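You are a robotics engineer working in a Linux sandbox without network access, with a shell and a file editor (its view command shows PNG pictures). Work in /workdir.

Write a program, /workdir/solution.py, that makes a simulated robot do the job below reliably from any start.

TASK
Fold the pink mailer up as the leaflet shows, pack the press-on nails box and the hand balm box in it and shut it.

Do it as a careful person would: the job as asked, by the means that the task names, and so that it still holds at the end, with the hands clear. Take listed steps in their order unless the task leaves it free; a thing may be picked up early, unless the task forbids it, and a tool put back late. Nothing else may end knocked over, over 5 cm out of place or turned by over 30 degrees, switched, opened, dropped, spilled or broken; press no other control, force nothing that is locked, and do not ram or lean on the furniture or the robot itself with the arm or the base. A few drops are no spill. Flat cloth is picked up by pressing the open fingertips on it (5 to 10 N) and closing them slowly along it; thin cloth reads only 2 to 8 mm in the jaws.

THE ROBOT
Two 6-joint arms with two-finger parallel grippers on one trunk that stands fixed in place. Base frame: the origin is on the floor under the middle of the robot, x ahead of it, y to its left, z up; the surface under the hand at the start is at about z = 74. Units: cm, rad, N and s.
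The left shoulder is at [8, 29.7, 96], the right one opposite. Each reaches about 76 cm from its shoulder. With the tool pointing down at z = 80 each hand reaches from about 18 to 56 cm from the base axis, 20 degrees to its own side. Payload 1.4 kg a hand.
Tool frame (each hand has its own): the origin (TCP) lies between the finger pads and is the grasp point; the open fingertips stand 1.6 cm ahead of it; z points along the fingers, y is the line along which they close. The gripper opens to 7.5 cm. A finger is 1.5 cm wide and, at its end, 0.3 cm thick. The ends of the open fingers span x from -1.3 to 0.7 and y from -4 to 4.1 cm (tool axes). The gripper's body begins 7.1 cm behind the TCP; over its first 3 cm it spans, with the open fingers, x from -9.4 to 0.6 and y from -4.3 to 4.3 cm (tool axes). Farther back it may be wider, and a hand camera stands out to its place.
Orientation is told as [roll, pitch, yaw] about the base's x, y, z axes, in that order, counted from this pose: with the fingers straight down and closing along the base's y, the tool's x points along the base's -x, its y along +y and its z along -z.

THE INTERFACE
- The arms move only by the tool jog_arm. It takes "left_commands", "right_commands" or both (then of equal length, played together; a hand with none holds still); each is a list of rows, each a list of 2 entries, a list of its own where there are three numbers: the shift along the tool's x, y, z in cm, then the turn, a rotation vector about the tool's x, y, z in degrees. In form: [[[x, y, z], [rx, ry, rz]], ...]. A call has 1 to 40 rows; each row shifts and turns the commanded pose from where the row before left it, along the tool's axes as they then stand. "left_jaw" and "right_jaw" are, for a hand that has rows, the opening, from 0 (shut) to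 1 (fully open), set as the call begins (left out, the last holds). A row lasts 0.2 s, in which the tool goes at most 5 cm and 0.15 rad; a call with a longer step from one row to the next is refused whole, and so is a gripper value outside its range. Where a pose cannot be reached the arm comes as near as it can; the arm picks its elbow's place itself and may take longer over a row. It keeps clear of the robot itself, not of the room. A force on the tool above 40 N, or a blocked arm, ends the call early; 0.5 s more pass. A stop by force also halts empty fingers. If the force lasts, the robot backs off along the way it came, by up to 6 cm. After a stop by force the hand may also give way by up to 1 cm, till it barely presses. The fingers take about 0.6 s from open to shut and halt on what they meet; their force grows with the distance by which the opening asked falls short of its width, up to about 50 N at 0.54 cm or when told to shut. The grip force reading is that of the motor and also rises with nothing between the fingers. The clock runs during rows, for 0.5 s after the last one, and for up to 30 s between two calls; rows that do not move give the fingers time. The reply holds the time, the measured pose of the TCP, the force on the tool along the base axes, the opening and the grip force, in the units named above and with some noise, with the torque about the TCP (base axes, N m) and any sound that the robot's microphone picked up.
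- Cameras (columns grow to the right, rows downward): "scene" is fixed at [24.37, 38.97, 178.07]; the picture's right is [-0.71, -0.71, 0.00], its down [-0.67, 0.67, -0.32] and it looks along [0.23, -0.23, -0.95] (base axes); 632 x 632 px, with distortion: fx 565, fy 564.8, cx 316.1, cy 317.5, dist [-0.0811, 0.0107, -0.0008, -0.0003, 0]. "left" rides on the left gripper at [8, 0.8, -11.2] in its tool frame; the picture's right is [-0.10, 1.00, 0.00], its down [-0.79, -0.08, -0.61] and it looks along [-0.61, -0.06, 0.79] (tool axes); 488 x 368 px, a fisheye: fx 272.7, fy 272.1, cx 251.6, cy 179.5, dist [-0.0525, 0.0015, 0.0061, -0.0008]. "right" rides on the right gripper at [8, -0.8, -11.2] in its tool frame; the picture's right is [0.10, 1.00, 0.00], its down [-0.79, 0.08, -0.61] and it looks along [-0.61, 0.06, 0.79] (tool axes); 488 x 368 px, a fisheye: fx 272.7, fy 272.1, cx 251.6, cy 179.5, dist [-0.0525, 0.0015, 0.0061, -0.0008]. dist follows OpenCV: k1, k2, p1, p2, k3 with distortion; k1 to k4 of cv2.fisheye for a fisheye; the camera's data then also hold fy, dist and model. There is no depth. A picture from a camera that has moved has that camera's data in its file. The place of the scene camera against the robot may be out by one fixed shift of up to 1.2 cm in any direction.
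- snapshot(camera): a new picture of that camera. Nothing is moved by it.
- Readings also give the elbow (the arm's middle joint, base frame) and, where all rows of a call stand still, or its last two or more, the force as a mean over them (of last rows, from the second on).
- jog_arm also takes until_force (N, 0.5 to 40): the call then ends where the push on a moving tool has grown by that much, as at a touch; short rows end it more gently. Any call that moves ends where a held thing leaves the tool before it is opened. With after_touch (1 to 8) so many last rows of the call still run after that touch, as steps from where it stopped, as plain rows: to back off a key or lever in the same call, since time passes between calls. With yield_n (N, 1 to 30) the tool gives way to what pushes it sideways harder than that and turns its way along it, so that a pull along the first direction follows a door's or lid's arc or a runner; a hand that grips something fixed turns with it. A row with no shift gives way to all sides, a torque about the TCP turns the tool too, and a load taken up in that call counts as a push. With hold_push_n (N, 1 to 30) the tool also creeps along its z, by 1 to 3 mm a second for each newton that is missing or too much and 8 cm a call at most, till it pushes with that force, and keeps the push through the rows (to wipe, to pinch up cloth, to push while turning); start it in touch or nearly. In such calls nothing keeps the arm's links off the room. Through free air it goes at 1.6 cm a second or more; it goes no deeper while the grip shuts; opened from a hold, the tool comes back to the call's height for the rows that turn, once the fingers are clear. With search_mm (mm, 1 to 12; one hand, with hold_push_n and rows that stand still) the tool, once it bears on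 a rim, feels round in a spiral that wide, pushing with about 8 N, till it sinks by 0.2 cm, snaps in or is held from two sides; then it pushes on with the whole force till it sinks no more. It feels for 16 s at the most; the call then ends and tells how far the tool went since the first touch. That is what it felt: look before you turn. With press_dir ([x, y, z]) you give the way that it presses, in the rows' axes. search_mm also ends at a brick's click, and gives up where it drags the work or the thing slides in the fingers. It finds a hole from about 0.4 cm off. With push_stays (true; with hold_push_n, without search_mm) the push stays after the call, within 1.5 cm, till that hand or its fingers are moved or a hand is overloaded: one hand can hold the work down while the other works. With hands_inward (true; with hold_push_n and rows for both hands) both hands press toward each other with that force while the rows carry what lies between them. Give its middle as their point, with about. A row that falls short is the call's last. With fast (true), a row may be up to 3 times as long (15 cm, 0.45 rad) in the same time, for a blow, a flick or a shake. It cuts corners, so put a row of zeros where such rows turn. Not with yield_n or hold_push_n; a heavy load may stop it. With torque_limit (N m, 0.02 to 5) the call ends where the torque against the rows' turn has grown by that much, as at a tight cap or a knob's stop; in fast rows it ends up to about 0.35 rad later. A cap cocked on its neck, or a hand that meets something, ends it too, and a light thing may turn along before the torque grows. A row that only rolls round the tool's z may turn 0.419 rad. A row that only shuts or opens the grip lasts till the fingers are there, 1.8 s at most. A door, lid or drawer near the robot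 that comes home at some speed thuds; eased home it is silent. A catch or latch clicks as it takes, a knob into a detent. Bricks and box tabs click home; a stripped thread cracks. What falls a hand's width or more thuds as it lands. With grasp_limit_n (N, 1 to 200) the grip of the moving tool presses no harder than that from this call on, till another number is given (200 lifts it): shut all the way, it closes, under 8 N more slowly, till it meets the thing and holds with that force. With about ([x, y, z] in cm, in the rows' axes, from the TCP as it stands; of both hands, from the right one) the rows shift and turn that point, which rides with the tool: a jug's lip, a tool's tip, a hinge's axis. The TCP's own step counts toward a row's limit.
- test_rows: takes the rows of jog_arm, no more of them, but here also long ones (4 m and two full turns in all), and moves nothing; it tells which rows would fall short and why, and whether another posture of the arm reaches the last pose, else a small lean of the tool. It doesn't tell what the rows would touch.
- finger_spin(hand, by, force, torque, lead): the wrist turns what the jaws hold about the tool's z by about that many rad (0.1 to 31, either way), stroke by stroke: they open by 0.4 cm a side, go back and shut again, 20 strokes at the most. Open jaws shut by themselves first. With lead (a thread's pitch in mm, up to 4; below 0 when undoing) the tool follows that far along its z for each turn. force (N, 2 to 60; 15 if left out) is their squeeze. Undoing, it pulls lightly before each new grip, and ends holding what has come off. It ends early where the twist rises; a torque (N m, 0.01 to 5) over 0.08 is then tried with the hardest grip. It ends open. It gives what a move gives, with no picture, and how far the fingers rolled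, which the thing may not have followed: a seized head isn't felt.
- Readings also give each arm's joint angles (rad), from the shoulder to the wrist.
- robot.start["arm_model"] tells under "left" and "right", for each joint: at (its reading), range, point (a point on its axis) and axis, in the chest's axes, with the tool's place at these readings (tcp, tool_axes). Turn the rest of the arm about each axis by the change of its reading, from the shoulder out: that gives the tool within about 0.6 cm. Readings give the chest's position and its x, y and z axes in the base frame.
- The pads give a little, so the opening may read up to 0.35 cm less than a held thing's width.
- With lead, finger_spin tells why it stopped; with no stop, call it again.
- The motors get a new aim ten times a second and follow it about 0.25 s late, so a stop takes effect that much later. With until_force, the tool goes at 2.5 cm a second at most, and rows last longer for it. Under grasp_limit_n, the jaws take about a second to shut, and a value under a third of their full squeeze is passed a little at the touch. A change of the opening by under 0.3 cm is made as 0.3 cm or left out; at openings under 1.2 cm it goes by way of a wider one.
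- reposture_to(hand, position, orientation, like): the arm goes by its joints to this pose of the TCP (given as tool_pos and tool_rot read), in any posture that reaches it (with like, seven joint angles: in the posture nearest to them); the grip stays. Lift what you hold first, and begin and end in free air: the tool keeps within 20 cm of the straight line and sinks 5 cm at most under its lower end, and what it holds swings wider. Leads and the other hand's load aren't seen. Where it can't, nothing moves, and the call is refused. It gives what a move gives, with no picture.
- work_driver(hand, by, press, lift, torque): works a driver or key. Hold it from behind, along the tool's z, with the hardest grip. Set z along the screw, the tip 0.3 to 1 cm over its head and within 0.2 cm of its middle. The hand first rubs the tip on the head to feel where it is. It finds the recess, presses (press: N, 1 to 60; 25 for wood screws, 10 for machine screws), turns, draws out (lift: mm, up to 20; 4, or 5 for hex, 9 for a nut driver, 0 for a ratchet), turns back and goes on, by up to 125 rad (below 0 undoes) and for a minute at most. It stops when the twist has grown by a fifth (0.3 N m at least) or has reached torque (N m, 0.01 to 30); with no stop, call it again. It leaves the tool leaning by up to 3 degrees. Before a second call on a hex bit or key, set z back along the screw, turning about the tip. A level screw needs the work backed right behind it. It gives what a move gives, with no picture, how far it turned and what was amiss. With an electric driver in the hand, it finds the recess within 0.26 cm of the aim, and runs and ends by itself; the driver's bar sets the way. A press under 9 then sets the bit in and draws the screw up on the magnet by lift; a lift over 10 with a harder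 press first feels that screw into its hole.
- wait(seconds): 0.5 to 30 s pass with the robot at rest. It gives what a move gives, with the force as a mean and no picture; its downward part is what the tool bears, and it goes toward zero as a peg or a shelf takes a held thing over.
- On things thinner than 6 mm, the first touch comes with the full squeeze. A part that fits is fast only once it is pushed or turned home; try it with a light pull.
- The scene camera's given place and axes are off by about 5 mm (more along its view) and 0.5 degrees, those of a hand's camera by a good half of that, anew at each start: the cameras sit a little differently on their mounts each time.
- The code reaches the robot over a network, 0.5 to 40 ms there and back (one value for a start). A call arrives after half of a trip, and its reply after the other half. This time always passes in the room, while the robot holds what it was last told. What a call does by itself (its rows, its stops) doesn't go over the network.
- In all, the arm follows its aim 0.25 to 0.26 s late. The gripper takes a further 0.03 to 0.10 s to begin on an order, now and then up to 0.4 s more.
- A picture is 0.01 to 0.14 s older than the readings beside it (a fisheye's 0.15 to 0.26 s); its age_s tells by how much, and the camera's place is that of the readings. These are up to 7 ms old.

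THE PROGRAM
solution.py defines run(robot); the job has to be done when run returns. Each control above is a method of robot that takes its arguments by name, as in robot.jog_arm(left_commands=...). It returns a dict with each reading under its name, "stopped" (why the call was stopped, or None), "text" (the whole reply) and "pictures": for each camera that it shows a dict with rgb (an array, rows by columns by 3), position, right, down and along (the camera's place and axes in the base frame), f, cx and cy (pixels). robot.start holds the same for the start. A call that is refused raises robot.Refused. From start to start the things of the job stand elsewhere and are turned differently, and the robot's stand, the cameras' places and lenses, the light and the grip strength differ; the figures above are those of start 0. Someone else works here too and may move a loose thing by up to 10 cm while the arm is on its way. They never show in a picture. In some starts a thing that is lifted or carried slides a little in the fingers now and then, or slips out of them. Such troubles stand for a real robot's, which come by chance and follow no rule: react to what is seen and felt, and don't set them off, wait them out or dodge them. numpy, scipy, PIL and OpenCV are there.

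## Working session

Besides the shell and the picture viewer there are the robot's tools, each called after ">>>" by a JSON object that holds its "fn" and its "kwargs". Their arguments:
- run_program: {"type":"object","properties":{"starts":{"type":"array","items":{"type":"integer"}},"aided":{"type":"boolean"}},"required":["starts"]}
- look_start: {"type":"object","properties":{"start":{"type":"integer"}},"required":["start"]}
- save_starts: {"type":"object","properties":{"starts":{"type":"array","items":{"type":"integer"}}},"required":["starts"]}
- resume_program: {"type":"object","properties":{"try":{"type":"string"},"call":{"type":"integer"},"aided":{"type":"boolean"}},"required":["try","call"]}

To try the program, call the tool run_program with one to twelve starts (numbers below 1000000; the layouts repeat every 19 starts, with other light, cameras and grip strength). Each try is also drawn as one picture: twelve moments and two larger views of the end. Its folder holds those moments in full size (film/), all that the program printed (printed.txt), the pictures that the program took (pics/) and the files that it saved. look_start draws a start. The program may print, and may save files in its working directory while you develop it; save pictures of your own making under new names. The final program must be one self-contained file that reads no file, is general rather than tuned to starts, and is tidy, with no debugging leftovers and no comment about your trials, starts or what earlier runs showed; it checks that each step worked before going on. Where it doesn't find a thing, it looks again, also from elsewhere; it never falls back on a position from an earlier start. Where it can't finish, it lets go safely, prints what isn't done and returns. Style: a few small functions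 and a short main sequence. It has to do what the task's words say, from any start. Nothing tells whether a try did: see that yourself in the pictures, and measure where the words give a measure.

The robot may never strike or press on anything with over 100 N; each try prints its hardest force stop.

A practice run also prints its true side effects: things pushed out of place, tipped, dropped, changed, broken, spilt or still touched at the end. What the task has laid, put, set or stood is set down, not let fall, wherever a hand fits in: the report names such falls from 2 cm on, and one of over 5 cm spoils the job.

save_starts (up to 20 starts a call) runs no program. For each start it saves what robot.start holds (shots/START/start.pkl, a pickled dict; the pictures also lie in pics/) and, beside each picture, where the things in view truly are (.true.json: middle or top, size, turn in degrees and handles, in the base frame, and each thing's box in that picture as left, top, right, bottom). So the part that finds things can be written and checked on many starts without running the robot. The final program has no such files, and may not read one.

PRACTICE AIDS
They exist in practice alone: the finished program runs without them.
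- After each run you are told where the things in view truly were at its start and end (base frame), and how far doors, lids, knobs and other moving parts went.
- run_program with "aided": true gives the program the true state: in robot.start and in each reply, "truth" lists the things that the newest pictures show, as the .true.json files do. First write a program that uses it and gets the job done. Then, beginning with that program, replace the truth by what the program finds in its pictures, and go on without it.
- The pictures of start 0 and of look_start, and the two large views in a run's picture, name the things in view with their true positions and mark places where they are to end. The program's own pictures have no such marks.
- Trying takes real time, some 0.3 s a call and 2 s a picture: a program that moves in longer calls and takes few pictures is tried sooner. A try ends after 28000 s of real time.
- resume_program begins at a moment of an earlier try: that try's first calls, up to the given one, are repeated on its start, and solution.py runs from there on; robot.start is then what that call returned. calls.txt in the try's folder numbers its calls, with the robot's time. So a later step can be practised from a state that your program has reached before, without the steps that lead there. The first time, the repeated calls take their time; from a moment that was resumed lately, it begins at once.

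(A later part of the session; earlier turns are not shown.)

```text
truly, parts that move: pink mailer front wall turns from 90 (shut) to 0 (open) degrees: 0 at the start, 0 to 160.2 on the way, 89.2 at the end; pink mailer left front ear turns from 90 (shut) to 0 (open) degrees: -0 at the start, -75.6 to 172 on the way, 89.5 at the end; pink mailer right front ear turns from 90 (shut) to 0 (open) degrees: -0 at the start, -75.6 to 172 on the way, 89.5 at the end; pink mailer left outer wall turns from 90 (shut) to 0 (open) degrees: -0 at the start, -0.1 to 90.8 on the way, 89.6 at the end; pink mailer right outer wall turns from 90 (shut) to 0 (open) degrees: -0 at the start, -0.3 to 90.8 on the way, 89.6 at the end; pink mailer left wall top turns from 90 (shut) to 0 (open) degrees: 0 at the start, -0.3 to 98.5 on the way, 81.9 at the end; pink mailer right wall top turns from 90 (shut) to 0 (open) degrees: 0 at the start, 0 to 98.2 on the way, 80.9 at the end; pink mailer back wall turns from 90 (shut) to 0 (open) degrees: -0 at the start, -0 to 91.3 on the way, 91.2 at the end
The mailer is folded, packed and shut.

start 386: the program ran to its end; ended at 637 s after 496 calls; force stops 0; side effects: none; picture: runs/083_start386/film.png
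truly, at the start (base frame, cm): pink mailer middle [26.3, 16.2, 74.1], turned -90.0 degrees; press-on nails box middle [53.8, -13.5, 75.6], turned 135.0 degrees; pink mailer inside top [26.7, 16.2, 74.3], turned -90.0 degrees; hand balm box middle [47.2, -20.0, 75.6], turned 135.0 degrees; guest towel middle [23.6, -39.0, 76.1], its own corners [[19.2, -34.2, 74.3], [25.2, -40.5, 74.6], [31.5, -49.0, 74.6], [28.8, -28.4, 74.5]], 35% lying open; pink mailer back wall middle [34.9, 16.2, 74.1], turned to -0.0 degrees (shut 90.0, open 0.0); pink mailer lid middle [43.2, 16.2, 74.1], turned to -0.0 degrees (shut 90.0, open 0.0); pink mailer left back ear middle [34.7, 27.7, 74.1], turned to 0.0 degrees (shut 90.0, open 0.0); pink mailer left lid wing middle [43.3, 26.6, 74.1], turned to 0.0 degrees (shut 90.0, open 0.0); pink mailer right back ear middle [34.7, 4.7, 74.1], turned to 0.0 degrees (shut 90.0, open 0.0); pink mailer left outer wall middle [26.3, 28.5, 74.1], turned to -0.0 degrees (shut 90.0, open 0.0); pink mailer right lid wing middle [43.4, 5.9, 74.1], turned to 0.0 degrees (shut 90.0, open 0.0); pink mailer left wall top middle [26.3, 31.7, 74.1], turned to 0.0 degrees (shut 90.0, open 0.0); pink mailer tuck flap middle [51.3, 16.2, 74.1], turned to -0.0 degrees (shut 90.0, open 0.0); pink mailer right outer wall middle [26.3, 4.0, 74.1], turned to -0.0 degrees (shut 90.0, open 0.0); pink mailer front wall middle [17.8, 16.2, 74.1], turned to 0.0 degrees (shut 90.0, open 0.0)
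truly, at the end (base frame, cm): pink mailer left wall top middle [34.8, 25.6, 80.0], turned to 81.5 degrees (shut 90.0, open 0.0); pink mailer right wall top middle [35.4, 7.5, 80.0], turned to 80.8 degrees (shut 90.0, open 0.0); pink mailer left outer wall middle [34.8, 25.9, 77.1], turned to 89.6 degrees (shut 90.0, open 0.0); pink mailer right outer wall middle [35.4, 7.2, 77.1], turned to 89.6 degrees (shut 90.0, open 0.0); pink mailer left inner wall middle [34.8, 25.2, 77.2], turned to 97.7 degrees (shut 90.0, open 0.0); pink mailer right inner wall middle [35.4, 7.9, 77.2], turned to 98.4 degrees (shut 90.0, open 0.0); pink mailer lid middle [35.1, 16.5, 79.7], turned to 91.3 degrees (shut 90.0, open 0.0); pink mailer front wall middle [29.4, 16.3, 77.0], turned to 89.3 degrees (shut 90.0, open 0.0); pink mailer tuck flap middle [29.7, 16.4, 76.9], turned to 88.2 degrees (shut 90.0, open 0.0); pink mailer back wall middle [40.7, 16.7, 77.1], turned to 91.1 degrees (shut 90.0, open 0.0); order board middle [50.6, -16.6, 74.4], turned 135.0 degrees; guest towel middle [23.6, -39.0, 76.1], its own corners [[19.2, -34.2, 74.3], [25.2, -40.5, 74.6], [31.5, -49.0, 74.6], [28.8, -28.4, 74.5]], 35% lying open; staff t-shirt middle [30.6, 73.8, 79.0], its own corners (two of the hem, then the upper outer ends) [[34.9, 83.8, 74.6], [33.1, 80.5, 74.5], [26.6, 83.5, 77.5], [28.1, 83.5, 74.8]], the middle of its top edge [28.4, 68.0, 82.2], 12% lying open; wash tub middle [30.0, 73.5, 78.0], turned 0.0 degrees
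truly, parts that move: pink mailer back wall turns from 90 (shut) to 0 (open) degrees: -0 at the start, -0 to 91.3 on the way, 91.1 at the end; pink mailer lid turns from 90 (shut) to 0 (open) degrees: -0 at the start, -14.6 to 91.3 on the way, 91.3 at the end; pink mailer left back ear turns from 90 (shut) to 0 (open) degrees: 0 at the start, 0 to 172 on the way, 89.5 at the end; pink mailer left lid wing turns from 90 (shut) to 0 (open) degrees: 0 at the start, -0.7 to 172 on the way, 99.8 at the end; pink mailer right back ear turns from 90 (shut) to 0 (open) degrees: 0 at the start, 0 to 172 on the way, 89.5 at the end; pink mailer left outer wall turns from 90 (shut) to 0 (open) degrees: -0 at the start, -0.1 to 90.8 on the way, 89.6 at the end; pink mailer right lid wing turns from 90 (shut) to 0 (open) degrees: 0 at the start, -0.7 to 172 on the way, 100 at the end; pink mailer left wall top turns from 90 (shut) to 0 (open) degrees: 0 at the start, 0 to 98.8 on the way, 81.5 at the end
The mailer is folded, packed and shut.

start 387: the program ran to its end; ended at 690 s after 522 calls; force stops 0; side effects: none; picture: runs/083_start387/film.png
truly, at the start (base frame, cm): pink mailer middle [37.1, 5.5, 74.1], turned -66.0 degrees; press-on nails box middle [49.1, -24.0, 75.6], turned 175.0 degrees; pink mailer inside top [37.5, 5.7, 74.3], turned -66.0 degrees; hand balm box middle [48.3, -33.3, 75.6], turned 175.0 degrees; pink mailer front wall middle [29.3, 2.0, 74.1], turned to 0.0 degrees (shut 90.0, open 0.0); pink mailer left front ear middle [24.7, 12.6, 74.1], turned to -0.0 degrees (shut 90.0, open 0.0); guest towel middle [28.6, -54.0, 76.1], its own corners [[24.2, -49.2, 74.3], [30.2, -55.5, 74.6], [36.5, -64.0, 74.6], [33.8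, -43.4, 74.5]], 35% lying open; pink mailer left outer wall middle [32.1, 16.7, 74.1], turned to -0.0 degrees (shut 90.0, open 0.0); pink mailer right front ear middle [34.1, -8.4, 74.1], turned to -0.0 degrees (shut 90.0, open 0.0); pink mailer left wall top middle [30.8, 19.7, 74.1], turned to 0.0 degrees (shut 90.0, open 0.0); pink mailer right outer wall middle [42.1, -5.7, 74.1], turned to -0.0 degrees (shut 90.0, open 0.0); pink mailer left inner wall middle [29.5, 22.6, 74.1], turned to 0.0 degrees (shut 90.0, open 0.0); pink mailer back wall middle [44.9, 9.0, 74.1], turned to -0.0 degrees (shut 90.0, open 0.0); pink mailer left back ear middle [40.1, 19.4, 74.1], turned to 0.0 degrees (shut 90.0, open 0.0); pink mailer right wall top middle [43.4, -8.6, 74.1], turned to 0.0 degrees (shut 90.0, open 0.0); pink mailer right back ear middle [49.5, -1.5, 74.1], turned to 0.0 degrees (shut 90.0, open 0.0)
truly, at the end (base frame, cm): pink mailer middle [35.7, 14.5, 74.1], turned -90.0 degrees; pink mailer left wall top middle [35.7, 23.6, 80.0], turned to 81.9 degrees (shut 90.0, open 0.0); pink mailer right wall top middle [35.7, 5.5, 80.0], turned to 80.7 degrees (shut 90.0, open 0.0); pink mailer left outer wall middle [35.7, 23.9, 77.1], turned to 89.6 degrees (shut 90.0, open 0.0); pink mailer left inner wall middle [35.7, 23.2, 77.2], turned to 97.3 degrees (shut 90.0, open 0.0); pink mailer right outer wall middle [35.7, 5.2, 77.1], turned to 89.6 degrees (shut 90.0, open 0.0); pink mailer right inner wall middle [35.7, 5.9, 77.2], turned to 98.5 degrees (shut 90.0, open 0.0); pink mailer lid middle [35.7, 14.5, 79.7], turned to 91.5 degrees (shut 90.0, open 0.0); pink mailer front wall middle [30.0, 14.5, 77.0], turned to 89.4 degrees (shut 90.0, open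 0.0); pink mailer tuck flap middle [30.3, 14.5, 76.9], turned to 88.1 degrees (shut 90.0, open 0.0); pink mailer back wall middle [41.3, 14.5, 77.1], turned to 90.9 degrees (shut 90.0, open 0.0); staff t-shirt middle [35.6, 58.8, 79.0], its own corners (two of the hem, then the upper outer ends) [[39.9, 68.8, 74.6], [38.1, 65.5, 74.5], [31.6, 68.5, 77.5], [33.1, 68.5, 74.8]], the middle of its top edge [33.4, 53.0, 82.2], 12% lying open; wash tub middle [35.0, 58.5, 78.0], turned 0.0 degrees; order board middle [48.7, -28.5, 74.4], turned 175.0 degrees
truly, parts that move: pink mailer front wall turns from 90 (shut) to 0 (open) degrees: 0 at the start, 0 to 160.6 on the way, 89.4 at the end; pink mailer left front ear turns from 90 (shut) to 0 (open) degrees: -0 at the start, -77.1 to 172 on the way, 89.6 at the end; pink mailer left outer wall turns from 90 (shut) to 0 (open) degrees: -0 at the start, -0.1 to 90.8 on the way, 89.6 at the end; pink mailer right front ear turns from 90 (shut) to 0 (open) degrees: -0 at the start, -77.1 to 172 on the way, 89.5 at the end; pink mailer left wall top turns from 90 (shut) to 0 (open) degrees: 0 at the start, 0 to 98.7 on the way, 81.9 at the end; pink mailer right outer wall turns from 90 (shut) to 0 (open) degrees: -0 at the start, -0 to 90.6 on the way, 89.6 at the end; pink mailer left inner wall turns from 90 (shut) to 0 (open) degrees: 0 at the start, 0 to 107.5 on the way, 97.3 at the end; pink mailer back wall turns from 90 (shut) to 0 (open) degrees: -0 at the start, -0 to 91.3 on the way, 90.9 at the end
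The mailer is folded, packed and shut.

start 389: the program ran to its end; ended at 681 s after 508 calls; force stops 0; side effects: none; picture: runs/083_start389/film.png
truly, at the start (base frame, cm): pink mailer middle [29.8, 18.8, 74.1], turned -108.0 degrees; press-on nails box middle [41.9, -17.1, 75.6], turned -66.0 degrees; pink mailer inside top [30.2, 18.6, 74.3], turned -108.0 degrees; hand balm box middle [50.5, -13.4, 75.6], turned -66.0 degrees; guest towel middle [28.6, -39.0, 76.1], its own corners [[24.2, -34.2, 74.3], [30.2, -40.5, 74.6], [36.5, -49.0, 74.6], [33.8, -28.4, 74.5]], 35% lying open; pink mailer back wall middle [37.9, 16.1, 74.1], turned to -0.0 degrees (shut 90.0, open 0.0); pink mailer right outer wall middle [26.0, 7.1, 74.1], turned to -0.0 degrees (shut 90.0, open 0.0); pink mailer front wall middle [21.7, 21.5, 74.1], turned to 0.0 degrees (shut 90.0, open 0.0); pink mailer right back ear middle [34.2, 5.2, 74.1], turned to 0.0 degrees (shut 90.0, open 0.0); pink mailer right wall top middle [24.9, 4.1, 74.1], turned to 0.0 degrees (shut 90.0, open 0.0); pink mailer right front ear middle [18.2, 10.5, 74.1], turned to -0.0 degrees (shut 90.0, open 0.0); pink mailer right inner wall middle [23.9, 1.1, 74.1], turned to 0.0 degrees (shut 90.0, open 0.0); pink mailer left outer wall middle [33.7, 30.4, 74.1], turned to -0.0 degrees (shut 90.0, open 0.0); pink mailer lid middle [45.9, 13.4, 74.1], turned to -0.0 degrees (shut 90.0, open 0.0); pink mailer left back ear middle [41.4, 27.0, 74.1], turned to 0.0 degrees (shut 90.0, open 0.0); pink mailer left front ear middle [25.4, 32.3, 74.1], turned to -0.0 degrees (shut 90.0, open 0.0)
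truly, at the end (base frame, cm): pink mailer middle [34.9, 14.2, 74.1], turned -88.0 degrees; pink mailer left wall top middle [34.5, 23.2, 80.0], turned to 82.1 degrees (shut 90.0, open 0.0); pink mailer right wall top middle [35.3, 5.1, 80.0], turned to 81.0 degrees (shut 90.0, open 0.0); pink mailer left outer wall middle [34.5, 23.5, 77.1], turned to 89.6 degrees (shut 90.0, open 0.0); pink mailer right outer wall middle [35.3, 4.8, 77.1], turned to 89.6 degrees (shut 90.0, open 0.0); pink mailer left inner wall middle [34.5, 22.8, 77.2], turned to 97.1 degrees (shut 90.0, open 0.0); pink mailer right inner wall middle [35.3, 5.5, 77.2], turned to 98.2 degrees (shut 90.0, open 0.0); pink mailer lid middle [35.0, 14.2, 79.7], turned to 91.5 degrees (shut 90.0, open 0.0); pink mailer front wall middle [29.2, 13.9, 77.0], turned to 89.4 degrees (shut 90.0, open 0.0); pink mailer tuck flap middle [29.5, 13.9, 76.9], turned to 88.0 degrees (shut 90.0, open 0.0); pink mailer back wall middle [40.5, 14.4, 77.1], turned to 90.9 degrees (shut 90.0, open 0.0); order board middle [46.1, -15.3, 74.4], turned -66.0 degrees; guest towel middle [28.6, -39.0, 76.1], its own corners [[24.2, -34.2, 74.3], [30.2, -40.5, 74.6], [36.5, -49.0, 74.6], [33.8, -28.4, 74.5]], 35% lying open; staff t-shirt middle [35.6, 73.8, 79.0], its own corners (two of the hem, then the upper outer ends) [[39.9, 83.8, 74.6], [38.1, 80.5, 74.5], [31.6, 83.5, 77.5], [33.1, 83.5, 74.8]], the middle of its top edge [33.4, 68.0, 82.2], 12% lying open; wash tub middle [35.0, 73.5, 78.0], turned 0.0 degrees
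truly, parts that move: pink mailer back wall turns from 90 (shut) to 0 (open) degrees: -0 at the start, -0 to 91.3 on the way, 90.9 at the end; pink mailer right outer wall turns from 90 (shut) to 0 (open) degrees: -0 at the start, -0 to 90.6 on the way, 89.6 at the end; pink mailer front wall turns from 90 (shut) to 0 (open) degrees: 0 at the start, 0 to 160.3 on the way, 89.4 at the end; pink mailer right back ear turns from 90 (shut) to 0 (open) degrees: 0 at the start, 0 to 172 on the way, 89.5 at the end; pink mailer right wall top turns from 90 (shut) to 0 (open) degrees: 0 at the start, -0.5 to 98.7 on the way, 81 at the end; pink mailer right front ear turns from 90 (shut) to 0 (open) degrees: -0 at the start, -75.9 to 172 on the way, 89.5 at the end; pink mailer right inner wall turns from 90 (shut) to 0 (open) degrees: 0 at the start, 0 to 108.4 on the way, 98.2 at the end; pink mailer left outer wall turns from 90 (shut) to 0 (open) degrees: -0 at the start, -0.1 to 90.7 on the way, 89.6 at the end
The mailer is folded, packed and shut.

start 391: the program ran to its end; ended at 642 s after 494 calls; force stops 0; side effects: none; picture: runs/083_start391/film.png
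truly, at the start (base frame, cm): pink mailer middle [29.3, 7.1, 74.1], turned -67.0 degrees; press-on nails box middle [42.4, -19.4, 75.6], turned -154.0 degrees; pink mailer inside top [29.7, 7.3, 74.3], turned -67.0 degrees; hand balm box middle [46.5, -27.8, 75.6], turned -154.0 degrees; pink mailer back wall middle [37.2, 10.5, 74.1], turned to -0.0 degrees (shut 90.0, open 0.0); pink mailer left outer wall middle [24.5, 18.4, 74.1], turned to -0.0 degrees (shut 90.0, open 0.0); pink mailer left back ear middle [32.5, 21.0, 74.1], turned to 0.0 degrees (shut 90.0, open 0.0); pink mailer front wall middle [21.5, 3.8, 74.1], turned to 0.0 degrees (shut 90.0, open 0.0); guest towel middle [23.6, -49.0, 76.1], its own corners [[19.2, -44.2, 74.3], [25.2, -50.5, 74.6], [31.5, -59.0, 74.6], [28.8, -38.4, 74.5]], 35% lying open; pink mailer lid middle [44.9, 13.8, 74.1], turned to -0.0 degrees (shut 90.0, open 0.0); pink mailer left wall top middle [23.2, 21.4, 74.1], turned to 0.0 degrees (shut 90.0, open 0.0); pink mailer right back ear middle [41.6, -0.1, 74.1], turned to 0.0 degrees (shut 90.0, open 0.0); pink mailer right outer wall middle [34.1, -4.1, 74.1], turned to -0.0 degrees (shut 90.0, open 0.0); pink mailer left front ear middle [17.0, 14.4, 74.1], turned to -0.0 degrees (shut 90.0, open 0.0); pink mailer left lid wing middle [40.9, 23.4, 74.1], turned to 0.0 degrees (shut 90.0, open 0.0); pink mailer left inner wall middle [21.9, 24.3, 74.1], turned to 0.0 degrees (shut 90.0, open 0.0)
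truly, at the end (base frame, cm): pink mailer middle [33.7, 14.2, 74.1], turned -87.0 degrees; pink mailer left wall top middle [33.2, 23.2, 80.0], turned to 81.6 degrees (shut 90.0, open 0.0); pink mailer right wall top middle [34.2, 5.2, 80.0], turned to 81.5 degrees (shut 90.0, open 0.0); pink mailer left outer wall middle [33.1, 23.6, 77.1], turned to 89.6 degrees (shut 90.0, open 0.0); pink mailer right outer wall middle [34.2, 4.9, 77.1], turned to 89.6 degrees (shut 90.0, open 0.0); pink mailer left inner wall middle [33.2, 22.9, 77.2], turned to 97.6 degrees (shut 90.0, open 0.0); pink mailer right inner wall middle [34.2, 5.6, 77.2], turned to 97.7 degrees (shut 90.0, open 0.0); pink mailer right lid wing middle [34.2, 6.4, 77.6], turned to 99.7 degrees (shut 90.0, open 0.0); pink mailer lid middle [33.7, 14.2, 79.7], turned to 91.2 degrees (shut 90.0, open 0.0); pink mailer front wall middle [28.0, 13.9, 77.0], turned to 89.2 degrees (shut 90.0, open 0.0); pink mailer tuck flap middle [28.3, 13.9, 76.9], turned to 88.3 degrees (shut 90.0, open 0.0); pink mailer back wall middle [39.3, 14.5, 77.1], turned to 91.2 degrees (shut 90.0, open 0.0); order board middle [44.4, -23.5, 74.4], turned -154.0 degrees; staff t-shirt middle [30.6, 63.8, 79.0], its own corners (two of the hem, then the upper outer ends) [[34.9, 73.8, 74.6], [33.1, 70.5, 74.5], [26.6, 73.5, 77.5], [28.1, 73.5, 74.8]], the middle of its top edge [28.4, 58.0, 82.2], 12% lying open; wash tub middle [30.0, 63.5, 78.0], turned 0.0 degrees
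truly, parts that move: pink mailer back wall turns from 90 (shut) to 0 (open) degrees: -0 at the start, -0 to 91.3 on the way, 91.2 at the end; pink mailer left outer wall turns from 90 (shut) to 0 (open) degrees: -0 at the start, -0.1 to 90.6 on the way, 89.6 at the end; pink mailer left back ear turns from 90 (shut) to 0 (open) degrees: 0 at the start, 0 to 172 on the way, 89.5 at the end; pink mailer front wall turns from 90 (shut) to 0 (open) degrees: 0 at the start, 0 to 160.7 on the way, 89.2 at the end; pink mailer lid turns from 90 (shut) to 0 (open) degrees: -0 at the start, -13.8 to 91.2 on the way, 91.2 at the end; pink mailer left wall top turns from 90 (shut) to 0 (open) degrees: 0 at the start, -0.6 to 98.5 on the way, 81.6 at the end; pink mailer right back ear turns from 90 (shut) to 0 (open) degrees: 0 at the start, 0 to 172 on the way, 89.5 at the end; pink mailer right outer wall turns from 90 (shut) to 0 (open) degrees: -0 at the start, -0 to 90.6 on the way, 89.6 at the end
The mailer is folded, packed and shut.

start 393: the program ran to its end; ended at 625 s after 495 calls; force stops 0; side effects: none; picture: runs/083_start393/film.png
truly, at the start (base frame, cm): pink mailer middle [25.3, 19.0, 74.1], turned -73.0 degrees; press-on nails box middle [43.3, -13.6, 75.6], turned -115.0 degrees; pink mailer inside top [25.6, 19.1, 74.3], turned -73.0 degrees; hand balm box middle [51.8, -17.5, 75.6], turned -115.0 degrees; pink mailer back wall middle [33.5, 21.5, 74.1], turned to -0.0 degrees (shut 90.0, open 0.0); pink mailer lid middle [41.5, 23.9, 74.1], turned to -0.0 degrees (shut 90.0, open 0.0); pink mailer right back ear middle [36.6, 10.4, 74.1], turned to 0.0 degrees (shut 90.0, open 0.0); pink mailer left back ear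 middle [30.0, 32.4, 74.1], turned to 0.0 degrees (shut 90.0, open 0.0); pink mailer right lid wing middle [44.6, 14.0, 74.1], turned to 0.0 degrees (shut 90.0, open 0.0); pink mailer left lid wing middle [38.6, 33.8, 74.1], turned to 0.0 degrees (shut 90.0, open 0.0); pink mailer right outer wall middle [28.8, 7.3, 74.1], turned to -0.0 degrees (shut 90.0, open 0.0); guest towel middle [23.6, -44.0, 76.1], its own corners [[19.2, -39.2, 74.3], [25.2, -45.5, 74.6], [31.5, -54.0, 74.6], [28.8, -33.4, 74.5]], 35% lying open; pink mailer left outer wall middle [21.7, 30.7, 74.1], turned to -0.0 degrees (shut 90.0, open 0.0); pink mailer tuck flap middle [49.2, 26.2, 74.1], turned to -0.0 degrees (shut 90.0, open 0.0); pink mailer front wall middle [17.1, 16.5, 74.1], turned to 0.0 degrees (shut 90.0, open 0.0); pink mailer right wall top middle [29.7, 4.2, 74.1], turned to 0.0 degrees (shut 90.0, open 0.0)
truly, at the end (base frame, cm): pink mailer left wall top middle [33.5, 23.7, 80.0], turned to 80.9 degrees (shut 90.0, open 0.0); pink mailer right wall top middle [34.5, 5.7, 80.0], turned to 80.7 degrees (shut 90.0, open 0.0); pink mailer right outer wall middle [34.5, 5.4, 77.1], turned to 89.6 degrees (shut 90.0, open 0.0); pink mailer left outer wall middle [33.5, 24.1, 77.1], turned to 89.6 degrees (shut 90.0, open 0.0); pink mailer right inner wall middle [34.5, 6.1, 77.2], turned to 98.5 degrees (shut 90.0, open 0.0); pink mailer left inner wall middle [33.5, 23.3, 77.2], turned to 98.3 degrees (shut 90.0, open 0.0); pink mailer right lid wing middle [34.5, 6.9, 77.6], turned to 99.6 degrees (shut 90.0, open 0.0); pink mailer lid middle [34.0, 14.7, 79.7], turned to 91.2 degrees (shut 90.0, open 0.0); pink mailer front wall middle [28.3, 14.4, 77.0], turned to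 89.2 degrees (shut 90.0, open 0.0); pink mailer tuck flap middle [28.6, 14.4, 76.9], turned to 88.4 degrees (shut 90.0, open 0.0); pink mailer back wall middle [39.6, 15.0, 77.1], turned to 91.2 degrees (shut 90.0, open 0.0); order board middle [47.4, -15.5, 74.4], turned -115.0 degrees; staff t-shirt middle [30.6, 68.8, 79.0], its own corners (two of the hem, then the upper outer ends) [[34.9, 78.8, 74.6], [33.1, 75.5, 74.5], [26.6, 78.5, 77.5], [28.1, 78.5, 74.8]], the middle of its top edge [28.4, 63.0, 82.2], 12% lying open; wash tub middle [30.0, 68.5, 78.0], turned 0.0 degrees; guest towel middle [23.6, -44.0, 76.1], its own corners [[19.2, -39.2, 74.3], [25.2, -45.5, 74.6], [31.5, -54.0, 74.6], [28.8, -33.4, 74.5]], 35% lying open
truly, parts that move: pink mailer back wall turns from 90 (shut) to 0 (open) degrees: -0 at the start, -0 to 91.3 on the way, 91.2 at the end; pink mailer lid turns from 90 (shut) to 0 (open) degrees: -0 at the start, -14.8 to 91.2 on the way, 91.2 at the end; pink mailer right back ear turns from 90 (shut) to 0 (open) degrees: 0 at the start, 0 to 172 on the way, 89.5 at the end; pink mailer left back ear turns from 90 (shut) to 0 (open) degrees: 0 at the start, 0 to 172 on the way, 89.5 at the end; pink mailer right lid wing turns from 90 (shut) to 0 (open) degrees: 0 at the start, 0 to 172 on the way, 99.6 at the end; pink mailer left lid wing turns from 90 (shut) to 0 (open) degrees: 0 at the start, 0 to 172 on the way, 99.9 at the end; pink mailer right outer wall turns from 90 (shut) to 0 (open) degrees: -0 at the start, -0.2 to 90.8 on the way, 89.6 at the end; pink mailer left outer wall turns from 90 (shut) to 0 (open) degrees: -0 at the start, -0.4 to 90.7 on the way, 89.6 at the end
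The mailer is folded, packed and shut.

start 398: the program ran to its end; ended at 676 s after 529 calls; force stops 0; side effects: none; picture: runs/083_start398/film.png
truly, at the start (base frame, cm): pink mailer middle [27.5, 16.4, 74.1], turned -116.0 degrees; press-on nails box middle [45.8, -12.5, 75.6], turned -135.0 degrees; pink mailer inside top [27.9, 16.2, 74.3], turned -116.0 degrees; hand balm box middle [52.4, -19.1, 75.6], turned -135.0 degrees; guest towel middle [28.6, -39.0, 76.1], its own corners [[24.2, -34.2, 74.3], [30.2, -40.5, 74.6], [36.5, -49.0, 74.6], [33.8, -28.4, 74.5]], 35% lying open; pink mailer back wall middle [35.2, 12.6, 74.1], turned to -0.0 degrees (shut 90.0, open 0.0); pink mailer front wall middle [19.9, 20.1, 74.1], turned to 0.0 degrees (shut 90.0, open 0.0); pink mailer left outer wall middle [32.9, 27.4, 74.1], turned to -0.0 degrees (shut 90.0, open 0.0); pink mailer left back ear middle [40.1, 23.0, 74.1], turned to 0.0 degrees (shut 90.0, open 0.0); pink mailer right outer wall middle [22.2, 5.3, 74.1], turned to -0.0 degrees (shut 90.0, open 0.0); pink mailer right back ear middle [30.1, 2.3, 74.1], turned to 0.0 degrees (shut 90.0, open 0.0); pink mailer left wall top middle [34.3, 30.3, 74.1], turned to 0.0 degrees (shut 90.0, open 0.0); pink mailer left front ear middle [25.0, 30.4, 74.1], turned to -0.0 degrees (shut 90.0, open 0.0); pink mailer lid middle [42.8, 8.9, 74.1], turned to -0.0 degrees (shut 90.0, open 0.0); pink mailer right front ear middle [14.9, 9.7, 74.1], turned to -0.0 degrees (shut 90.0, open 0.0); pink mailer right wall top middle [20.7, 2.4, 74.1], turned to 0.0 degrees (shut 90.0, open 0.0)
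truly, at the end (base frame, cm): pink mailer middle [35.8, 14.2, 74.1], turned -87.0 degrees; pink mailer left wall top middle [35.3, 23.2, 80.0], turned to 81.3 degrees (shut 90.0, open 0.0); pink mailer right wall top middle [36.3, 5.2, 80.0], turned to 81.0 degrees (shut 90.0, open 0.0); pink mailer left outer wall middle [35.3, 23.5, 77.1], turned to 89.6 degrees (shut 90.0, open 0.0); pink mailer right outer wall middle [36.3, 4.9, 77.1], turned to 89.6 degrees (shut 90.0, open 0.0); pink mailer left inner wall middle [35.3, 22.8, 77.2], turned to 97.9 degrees (shut 90.0, open 0.0); pink mailer right inner wall middle [36.3, 5.6, 77.2], turned to 98.2 degrees (shut 90.0, open 0.0); pink mailer lid middle [35.9, 14.2, 79.7], turned to 91.4 degrees (shut 90.0, open 0.0); pink mailer front wall middle [30.1, 13.9, 77.0], turned to 89.3 degrees (shut 90.0, open 0.0); pink mailer tuck flap middle [30.4, 13.9, 76.9], turned to 88.1 degrees (shut 90.0, open 0.0); pink mailer back wall middle [41.4, 14.5, 77.1], turned to 91.0 degrees (shut 90.0, open 0.0); order board middle [49.0, -15.7, 74.4], turned -135.0 degrees; guest towel middle [28.6, -39.0, 76.1], its own corners [[24.2, -34.2, 74.3], [30.2, -40.5, 74.6], [36.5, -49.0, 74.6], [33.8, -28.4, 74.5]], 35% lying open; wash tub middle [35.0, 73.5, 78.0], turned 0.0 degrees
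truly, parts that move: pink mailer back wall turns from 90 (shut) to 0 (open) degrees: -0 at the start, -0.1 to 91.3 on the way, 91 at the end; pink mailer front wall turns from 90 (shut) to 0 (open) degrees: 0 at the start, 0 to 160 on the way, 89.3 at the end; pink mailer left outer wall turns from 90 (shut) to 0 (open) degrees: -0 at the start, -0.2 to 90.8 on the way, 89.6 at the end; pink mailer left back ear turns from 90 (shut) to 0 (open) degrees: 0 at the start, 0 to 172 on the way, 89.6 at the end; pink mailer right outer wall turns from 90 (shut) to 0 (open) degrees: -0 at the start, -0.4 to 90.7 on the way, 89.6 at the end; pink mailer right back ear turns from 90 (shut) to 0 (open) degrees: 0 at the start, 0 to 172 on the way, 89.5 at the end; pink mailer left wall top turns from 90 (shut) to 0 (open) degrees: 0 at the start, -0.6 to 98.4 on the way, 81.3 at the end; pink mailer left front ear turns from 90 (shut) to 0 (open) degrees: -0 at the start, -75 to 172 on the way, 89.6 at the end
The mailer is folded, packed and shut.

start 390: the program ran to its end; ended at 637 s after 499 calls; force stops 0; side effects: none; picture: runs/083_start390/film.png
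truly, at the start (base frame, cm): pink mailer middle [23.1, 21.4, 74.1], turned -75.0 degrees; press-on nails box middle [42.0, -9.3, 75.6], turned -92.0 degrees; pink mailer inside top [23.5, 21.5, 74.3], turned -75.0 degrees; hand balm box middle [51.3, -9.6, 75.6], turned -92.0 degrees; guest towel middle [23.6, -39.0, 76.1], its own corners [[19.2, -34.2, 74.3], [25.2, -40.5, 74.6], [31.5, -49.0, 74.6], [28.8, -28.4, 74.5]], 35% lying open; pink mailer back wall middle [31.3, 23.7, 74.1], turned to -0.0 degrees (shut 90.0, open 0.0); pink mailer lid middle [39.4, 25.9, 74.1], turned to -0.0 degrees (shut 90.0, open 0.0); pink mailer left lid wing middle [36.8, 35.9, 74.1], turned to 0.0 degrees (shut 90.0, open 0.0); pink mailer left back ear middle [28.2, 34.7, 74.1], turned to 0.0 degrees (shut 90.0, open 0.0); pink mailer tuck flap middle [47.2, 28.0, 74.1], turned to -0.0 degrees (shut 90.0, open 0.0); pink mailer right lid wing middle [42.2, 15.9, 74.1], turned to 0.0 degrees (shut 90.0, open 0.0); pink mailer right back ear middle [34.2, 12.5, 74.1], turned to 0.0 degrees (shut 90.0, open 0.0); pink mailer left outer wall middle [19.8, 33.2, 74.1], turned to -0.0 degrees (shut 90.0, open 0.0); pink mailer left wall top middle [19.0, 36.3, 74.1], turned to 0.0 degrees (shut 90.0, open 0.0); pink mailer right outer wall middle [26.3, 9.6, 74.1], turned to -0.0 degrees (shut 90.0, open 0.0); pink mailer left inner wall middle [18.1, 39.4, 74.1], turned to 0.0 degrees (shut 90.0, open 0.0)
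truly, at the end (base frame, cm): pink mailer left wall top middle [33.5, 24.0, 80.0], turned to 81.6 degrees (shut 90.0, open 0.0); pink mailer right wall top middle [33.7, 6.0, 80.0], turned to 80.4 degrees (shut 90.0, open 0.0); pink mailer left outer wall middle [33.5, 24.3, 77.1], turned to 89.6 degrees (shut 90.0, open 0.0); pink mailer right outer wall middle [33.7, 5.6, 77.1], turned to 89.6 degrees (shut 90.0, open 0.0); pink mailer left inner wall middle [33.5, 23.6, 77.2], turned to 97.6 degrees (shut 90.0, open 0.0); pink mailer right inner wall middle [33.7, 6.3, 77.2], turned to 98.8 degrees (shut 90.0, open 0.0); pink mailer right lid wing middle [33.7, 7.1, 77.6], turned to 99.7 degrees (shut 90.0, open 0.0); pink mailer lid middle [33.7, 15.0, 79.7], turned to 91.4 degrees (shut 90.0, open 0.0); pink mailer front wall middle [27.9, 14.9, 77.0], turned to 89.3 degrees (shut 90.0, open 0.0); pink mailer tuck flap middle [28.2, 14.9, 76.9], turned to 88.2 degrees (shut 90.0, open 0.0); pink mailer back wall middle [39.2, 15.0, 77.1], turned to 91.0 degrees (shut 90.0, open 0.0); order board middle [46.5, -9.5, 74.4], turned -92.0 degrees; guest towel middle [23.6, -39.0, 76.1], its own corners [[19.2, -34.2, 74.3], [25.2, -40.5, 74.6], [31.5, -49.0, 74.6], [28.8, -28.4, 74.5]], 35% lying open; staff t-shirt middle [30.6, 73.8, 79.0], its own corners (two of the hem, then the upper outer ends) [[34.9, 83.8, 74.6], [33.1, 80.5, 74.5], [26.6, 83.5, 77.5], [28.1, 83.5, 74.8]], the middle of its top edge [28.4, 68.0, 82.2], 12% lying open; wash tub middle [30.0, 73.5, 78.0], turned 0.0 degrees
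truly, parts that move: pink mailer back wall turns from 90 (shut) to 0 (open) degrees: -0 at the start, -0 to 91.3 on the way, 91 at the end; pink mailer lid turns from 90 (shut) to 0 (open) degrees: -0 at the start, -13.7 to 91.4 on the way, 91.4 at the end; pink mailer left lid wing turns from 90 (shut) to 0 (open) degrees: 0 at the start, -0.1 to 172 on the way, 100.1 at the end; pink mailer left back ear turns from 90 (shut) to 0 (open) degrees: 0 at the start, 0 to 172 on the way, 89.6 at the end; pink mailer tuck flap turns from 90 (shut) to 0 (open) degrees: -0 at the start, -2 to 116.3 on the way, 88.2 at the end; pink mailer right lid wing turns from 90 (shut) to 0 (open) degrees: 0 at the start, 0 to 172 on the way, 99.7 at the end; pink mailer right back ear turns from 90 (shut) to 0 (open) degrees: 0 at the start, 0 to 172 on the way, 89.5 at the end; pink mailer left outer wall turns from 90 (shut) to 0 (open) degrees: -0 at the start, -0.1 to 90.7 on the way, 89.6 at the end
The mailer is folded, packed and shut.

start 383: the program ran to its end; ended at 787 s after 587 calls; force stops 0; side effects: none; picture: runs/083_start383/film.png
truly, at the start (base frame, cm): pink mailer middle [28.9, 16.5, 74.1], turned -118.0 degrees; press-on nails box middle [40.5, -13.8, 75.6], turned -125.0 degrees; pink mailer inside top [29.2, 16.3, 74.3], turned -118.0 degrees; hand balm box middle [48.1, -19.1, 75.6], turned -125.0 degrees; pink mailer left outer wall middle [34.6, 27.3, 74.1], turned to -0.0 degrees (shut 90.0, open 0.0); pink mailer left back ear middle [41.7, 22.6, 74.1], turned to 0.0 degrees (shut 90.0, open 0.0); pink mailer back wall middle [36.4, 12.4, 74.1], turned to -0.0 degrees (shut 90.0, open 0.0); pink mailer left wall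 top middle [36.1, 30.1, 74.1], turned to 0.0 degrees (shut 90.0, open 0.0); pink mailer left front ear middle [26.8, 30.5, 74.1], turned to -0.0 degrees (shut 90.0, open 0.0); pink mailer front wall middle [21.3, 20.5, 74.1], turned to 0.0 degrees (shut 90.0, open 0.0); guest towel middle [23.6, -39.0, 76.1], its own corners [[19.2, -34.2, 74.3], [25.2, -40.5, 74.6], [31.5, -49.0, 74.6], [28.8, -28.4, 74.5]], 35% lying open; pink mailer left inner wall middle [37.6, 32.9, 74.1], turned to 0.0 degrees (shut 90.0, open 0.0); pink mailer left lid wing middle [48.8, 17.6, 74.1], turned to 0.0 degrees (shut 90.0, open 0.0); pink mailer lid middle [43.8, 8.5, 74.1], turned to -0.0 degrees (shut 90.0, open 0.0); pink mailer right back ear middle [30.9, 2.4, 74.1], turned to 0.0 degrees (shut 90.0, open 0.0); pink mailer right outer wall middle [23.1, 5.6, 74.1], turned to -0.0 degrees (shut 90.0, open 0.0)
truly, at the end (base frame, cm): pink mailer middle [34.6, 14.9, 74.1], turned -86.0 degrees; pink mailer left wall top middle [33.9, 23.9, 80.0], turned to 82.6 degrees (shut 90.0, open 0.0); pink mailer right wall top middle [35.2, 5.9, 80.0], turned to 81.2 degrees (shut 90.0, open 0.0); pink mailer left outer wall middle [33.9, 24.2, 77.1], turned to 89.6 degrees (shut 90.0, open 0.0); pink mailer left inner wall middle [33.9, 23.5, 77.2], turned to 96.6 degrees (shut 90.0, open 0.0); pink mailer right outer wall middle [35.2, 5.5, 77.1], turned to 89.6 degrees (shut 90.0, open 0.0); pink mailer right inner wall middle [35.2, 6.2, 77.2], turned to 98.0 degrees (shut 90.0, open 0.0); pink mailer lid middle [34.6, 14.9, 79.7], turned to 91.4 degrees (shut 90.0, open 0.0); pink mailer front wall middle [28.9, 14.4, 77.0], turned to 89.3 degrees (shut 90.0, open 0.0); pink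 mailer back wall middle [40.1, 15.3, 77.1], turned to 91.1 degrees (shut 90.0, open 0.0); order board middle [44.2, -16.4, 74.4], turned -125.0 degrees; guest towel middle [23.6, -39.0, 76.1], its own corners [[19.2, -34.2, 74.3], [25.2, -40.5, 74.6], [31.5, -49.0, 74.6], [28.8, -28.4, 74.5]], 35% lying open; staff t-shirt middle [30.6, 73.8, 79.0], its own corners (two of the hem, then the upper outer ends) [[34.9, 83.8, 74.6], [33.1, 80.5, 74.5], [26.6, 83.5, 77.5], [28.1, 83.5, 74.8]], the middle of its top edge [28.4, 68.0, 82.2], 12% lying open; wash tub middle [30.0, 73.5, 78.0], turned 0.0 degrees
truly, parts that move: pink mailer left outer wall turns from 90 (shut) to 0 (open) degrees: -0 at the start, -0.1 to 90.8 on the way, 89.6 at the end; pink mailer left back ear turns from 90 (shut) to 0 (open) degrees: 0 at the start, 0 to 172 on the way, 89.5 at the end; pink mailer back wall turns from 90 (shut) to 0 (open) degrees: -0 at the start, -0 to 91.3 on the way, 91.1 at the end; pink mailer left wall top turns from 90 (shut) to 0 (open) degrees: 0 at the start, 0 to 98.6 on the way, 82.6 at the end; pink mailer left front ear turns from 90 (shut) to 0 (open) degrees: -0 at the start, -75.4 to 172 on the way, 89.5 at the end; pink mailer front wall turns from 90 (shut) to 0 (open) degrees: 0 at the start, 0 to 160.3 on the way, 89.3 at the end; pink mailer left inner wall turns from 90 (shut) to 0 (open) degrees: 0 at the start, 0 to 105.2 on the way, 96.6 at the end; pink mailer left lid wing turns from 90 (shut) to 0 (open) degrees: 0 at the start, -1.4 to 172 on the way, 100.1 at the end
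The mailer is folded, packed and shut.

start 395: the program ran to its end; ended at 656 s after 512 calls; force stops 0; side effects: none; picture: runs/083_start395/film.png
truly, at the start (base frame, cm): pink mailer middle [30.2, 20.7, 74.1], turned -66.0 degrees; press-on nails box middle [40.7, -21.2, 75.6], turned 86.0 degrees; pink mailer inside top [30.6, 20.9, 74.3], turned -66.0 degrees; hand balm box middle [31.5, -20.6, 75.6], turned 86.0 degrees; guest towel middle [23.6, -44.0, 76.1], its own corners [[19.2, -39.2, 74.3], [25.2, -45.5, 74.6], [31.5, -54.0, 74.6], [28.8, -33.4, 74.5]], 35% lying open; pink mailer front wall middle [22.4, 17.2, 74.1], turned to 0.0 degrees (shut 90.0, open 0.0); pink mailer right outer wall middle [35.2, 9.5, 74.1], turned to -0.0 degrees (shut 90.0, open 0.0); pink mailer right front ear middle [27.3, 6.8, 74.1], turned to -0.0 degrees (shut 90.0, open 0.0); pink mailer back wall middle [38.0, 24.2, 74.1], turned to -0.0 degrees (shut 90.0, open 0.0); pink mailer right wall top middle [36.6, 6.6, 74.1], turned to 0.0 degrees (shut 90.0, open 0.0); pink mailer right back ear middle [42.6, 13.7, 74.1], turned to 0.0 degrees (shut 90.0, open 0.0); pink mailer left outer wall middle [25.2, 31.9, 74.1], turned to -0.0 degrees (shut 90.0, open 0.0); pink mailer left front ear middle [17.8, 27.7, 74.1], turned to -0.0 degrees (shut 90.0, open 0.0); pink mailer right inner wall middle [37.9, 3.7, 74.1], turned to 0.0 degrees (shut 90.0, open 0.0); pink mailer left back ear middle [33.2, 34.6, 74.1], turned to 0.0 degrees (shut 90.0, open 0.0); pink mailer left wall top middle [23.9, 34.8, 74.1], turned to 0.0 degrees (shut 90.0, open 0.0)
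truly, at the end (base frame, cm): pink mailer left wall top middle [36.5, 22.9, 80.0], turned to 81.9 degrees (shut 90.0, open 0.0); pink mailer right wall top middle [36.0, 4.9, 80.0], turned to 81.8 degrees (shut 90.0, open 0.0); pink mailer left outer wall middle [36.5, 23.3, 77.1], turned to 89.6 degrees (shut 90.0, open 0.0); pink mailer right outer wall middle [36.0, 4.6, 77.1], turned to 89.6 degrees (shut 90.0, open 0.0); pink mailer left inner wall middle [36.5, 22.6, 77.2], turned to 97.4 degrees (shut 90.0, open 0.0); pink mailer right inner wall middle [36.0, 5.3, 77.2], turned to 97.4 degrees (shut 90.0, open 0.0); pink mailer right lid wing middle [36.1, 6.1, 77.6], turned to 100.1 degrees (shut 90.0, open 0.0); pink mailer lid middle [36.3, 13.9, 79.7], turned to 91.3 degrees (shut 90.0, open 0.0); pink mailer front wall middle [30.6, 14.1, 77.0], turned to 89.3 degrees (shut 90.0, open 0.0); pink mailer tuck flap middle [30.9, 14.1, 76.9], turned to 88.2 degrees (shut 90.0, open 0.0); order board middle [36.3, -20.9, 74.4], turned 86.0 degrees; pink mailer back wall middle [41.9, 13.8, 77.1], turned to 91.1 degrees (shut 90.0, open 0.0); staff t-shirt middle [30.6, 68.8, 79.0], its own corners (two of the hem, then the upper outer ends) [[34.9, 78.8, 74.6], [33.1, 75.5, 74.5], [26.6, 78.5, 77.5], [28.1, 78.5, 74.8]], the middle of its top edge [28.4, 63.0, 82.2], 12% lying open; wash tub middle [30.0, 68.5, 78.0], turned 0.0 degrees; guest towel middle [23.6, -44.0, 76.1], its own corners [[19.2, -39.2, 74.3], [25.2, -45.5, 74.6], [31.5, -54.0, 74.6], [28.8, -33.4, 74.5]], 35% lying open
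truly, parts that move: pink mailer front wall turns from 90 (shut) to 0 (open) degrees: 0 at the start, 0 to 160.3 on the way, 89.3 at the end; pink mailer right outer wall turns from 90 (shut) to 0 (open) degrees: -0 at the start, -0.1 to 90.9 on the way, 89.6 at the end; pink mailer right front ear turns from 90 (shut) to 0 (open) degrees: -0 at the start, -76 to 172 on the way, 89.5 at the end; pink mailer back wall turns from 90 (shut) to 0 (open) degrees: -0 at the start, -0 to 91.3 on the way, 91.1 at the end; pink mailer right wall top turns from 90 (shut) to 0 (open) degrees: 0 at the start, -0.7 to 98.9 on the way, 81.8 at the end; pink mailer right back ear turns from 90 (shut) to 0 (open) degrees: 0 at the start, 0 to 172 on the way, 89.5 at the end; pink mailer left outer wall turns from 90 (shut) to 0 (open) degrees: -0 at the start, -0 to 90.8 on the way, 89.6 at the end; pink mailer left front ear turns from 90 (shut) to 0 (open) degrees: -0 at the start, -76 to 172 on the way, 89.5 at the end
The mailer is folded, packed and shut.
```

```bash
cd /workdir; ls runs | tail -15; ls runs/083_start380 runs/083_start380/pics | head -80; wc solution.py; cmp solution.py <(cat dev/p[0-9]*.py) && echo same
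```

```text
082_start48
082_start50015
082_start70
083_start380
083_start382
083_start383
083_start384
083_start386
083_start387
083_start389
083_start390
083_start391
083_start393
083_start395
083_start398
runs/083_start380:
calls.txt
film
film.png
pics
printed.txt
solution.py

runs/083_start380/pics:
000_left.json
000_left.png
000_right.json
000_right.png
000_scene.json
000_scene.png
003_scene.json
003_scene.png
004_scene.json
004_scene.png
008_scene.json
008_scene.png
012_scene.json
012_scene.png
016_scene.json
016_scene.png
018_left.json
018_left.png
019_right.json
019_right.png
022_left.json
022_left.png
023_right.json
023_right.png
025_left.json
025_left.png
026_right.json
026_right.png
027_scene.json
027_scene.png
031_right.json
031_right.png
043_left.json
043_left.png
054_left.json
054_left.png
064_scene.json
064_scene.png
065_left.json
065_left.png
066_right.json
066_right.png
070_left.json
070_left.png
081_left.json
081_left.png
093_left.json
093_left.png
102_scene.json
102_scene.png
103_left.json
103_left.png
104_right.json
104_right.png
129_scene.json
129_scene.png
130_left.json
130_left.png
131_right.json
131_right.png
157_scene.json
157_scene.png
158_left.json
158_left.png
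159_right.json
159_right.png
184_scene.json
184_scene.png
185_left.json
185_left.png
186_right.json
 1295  7307 58661 solution.py
same
```

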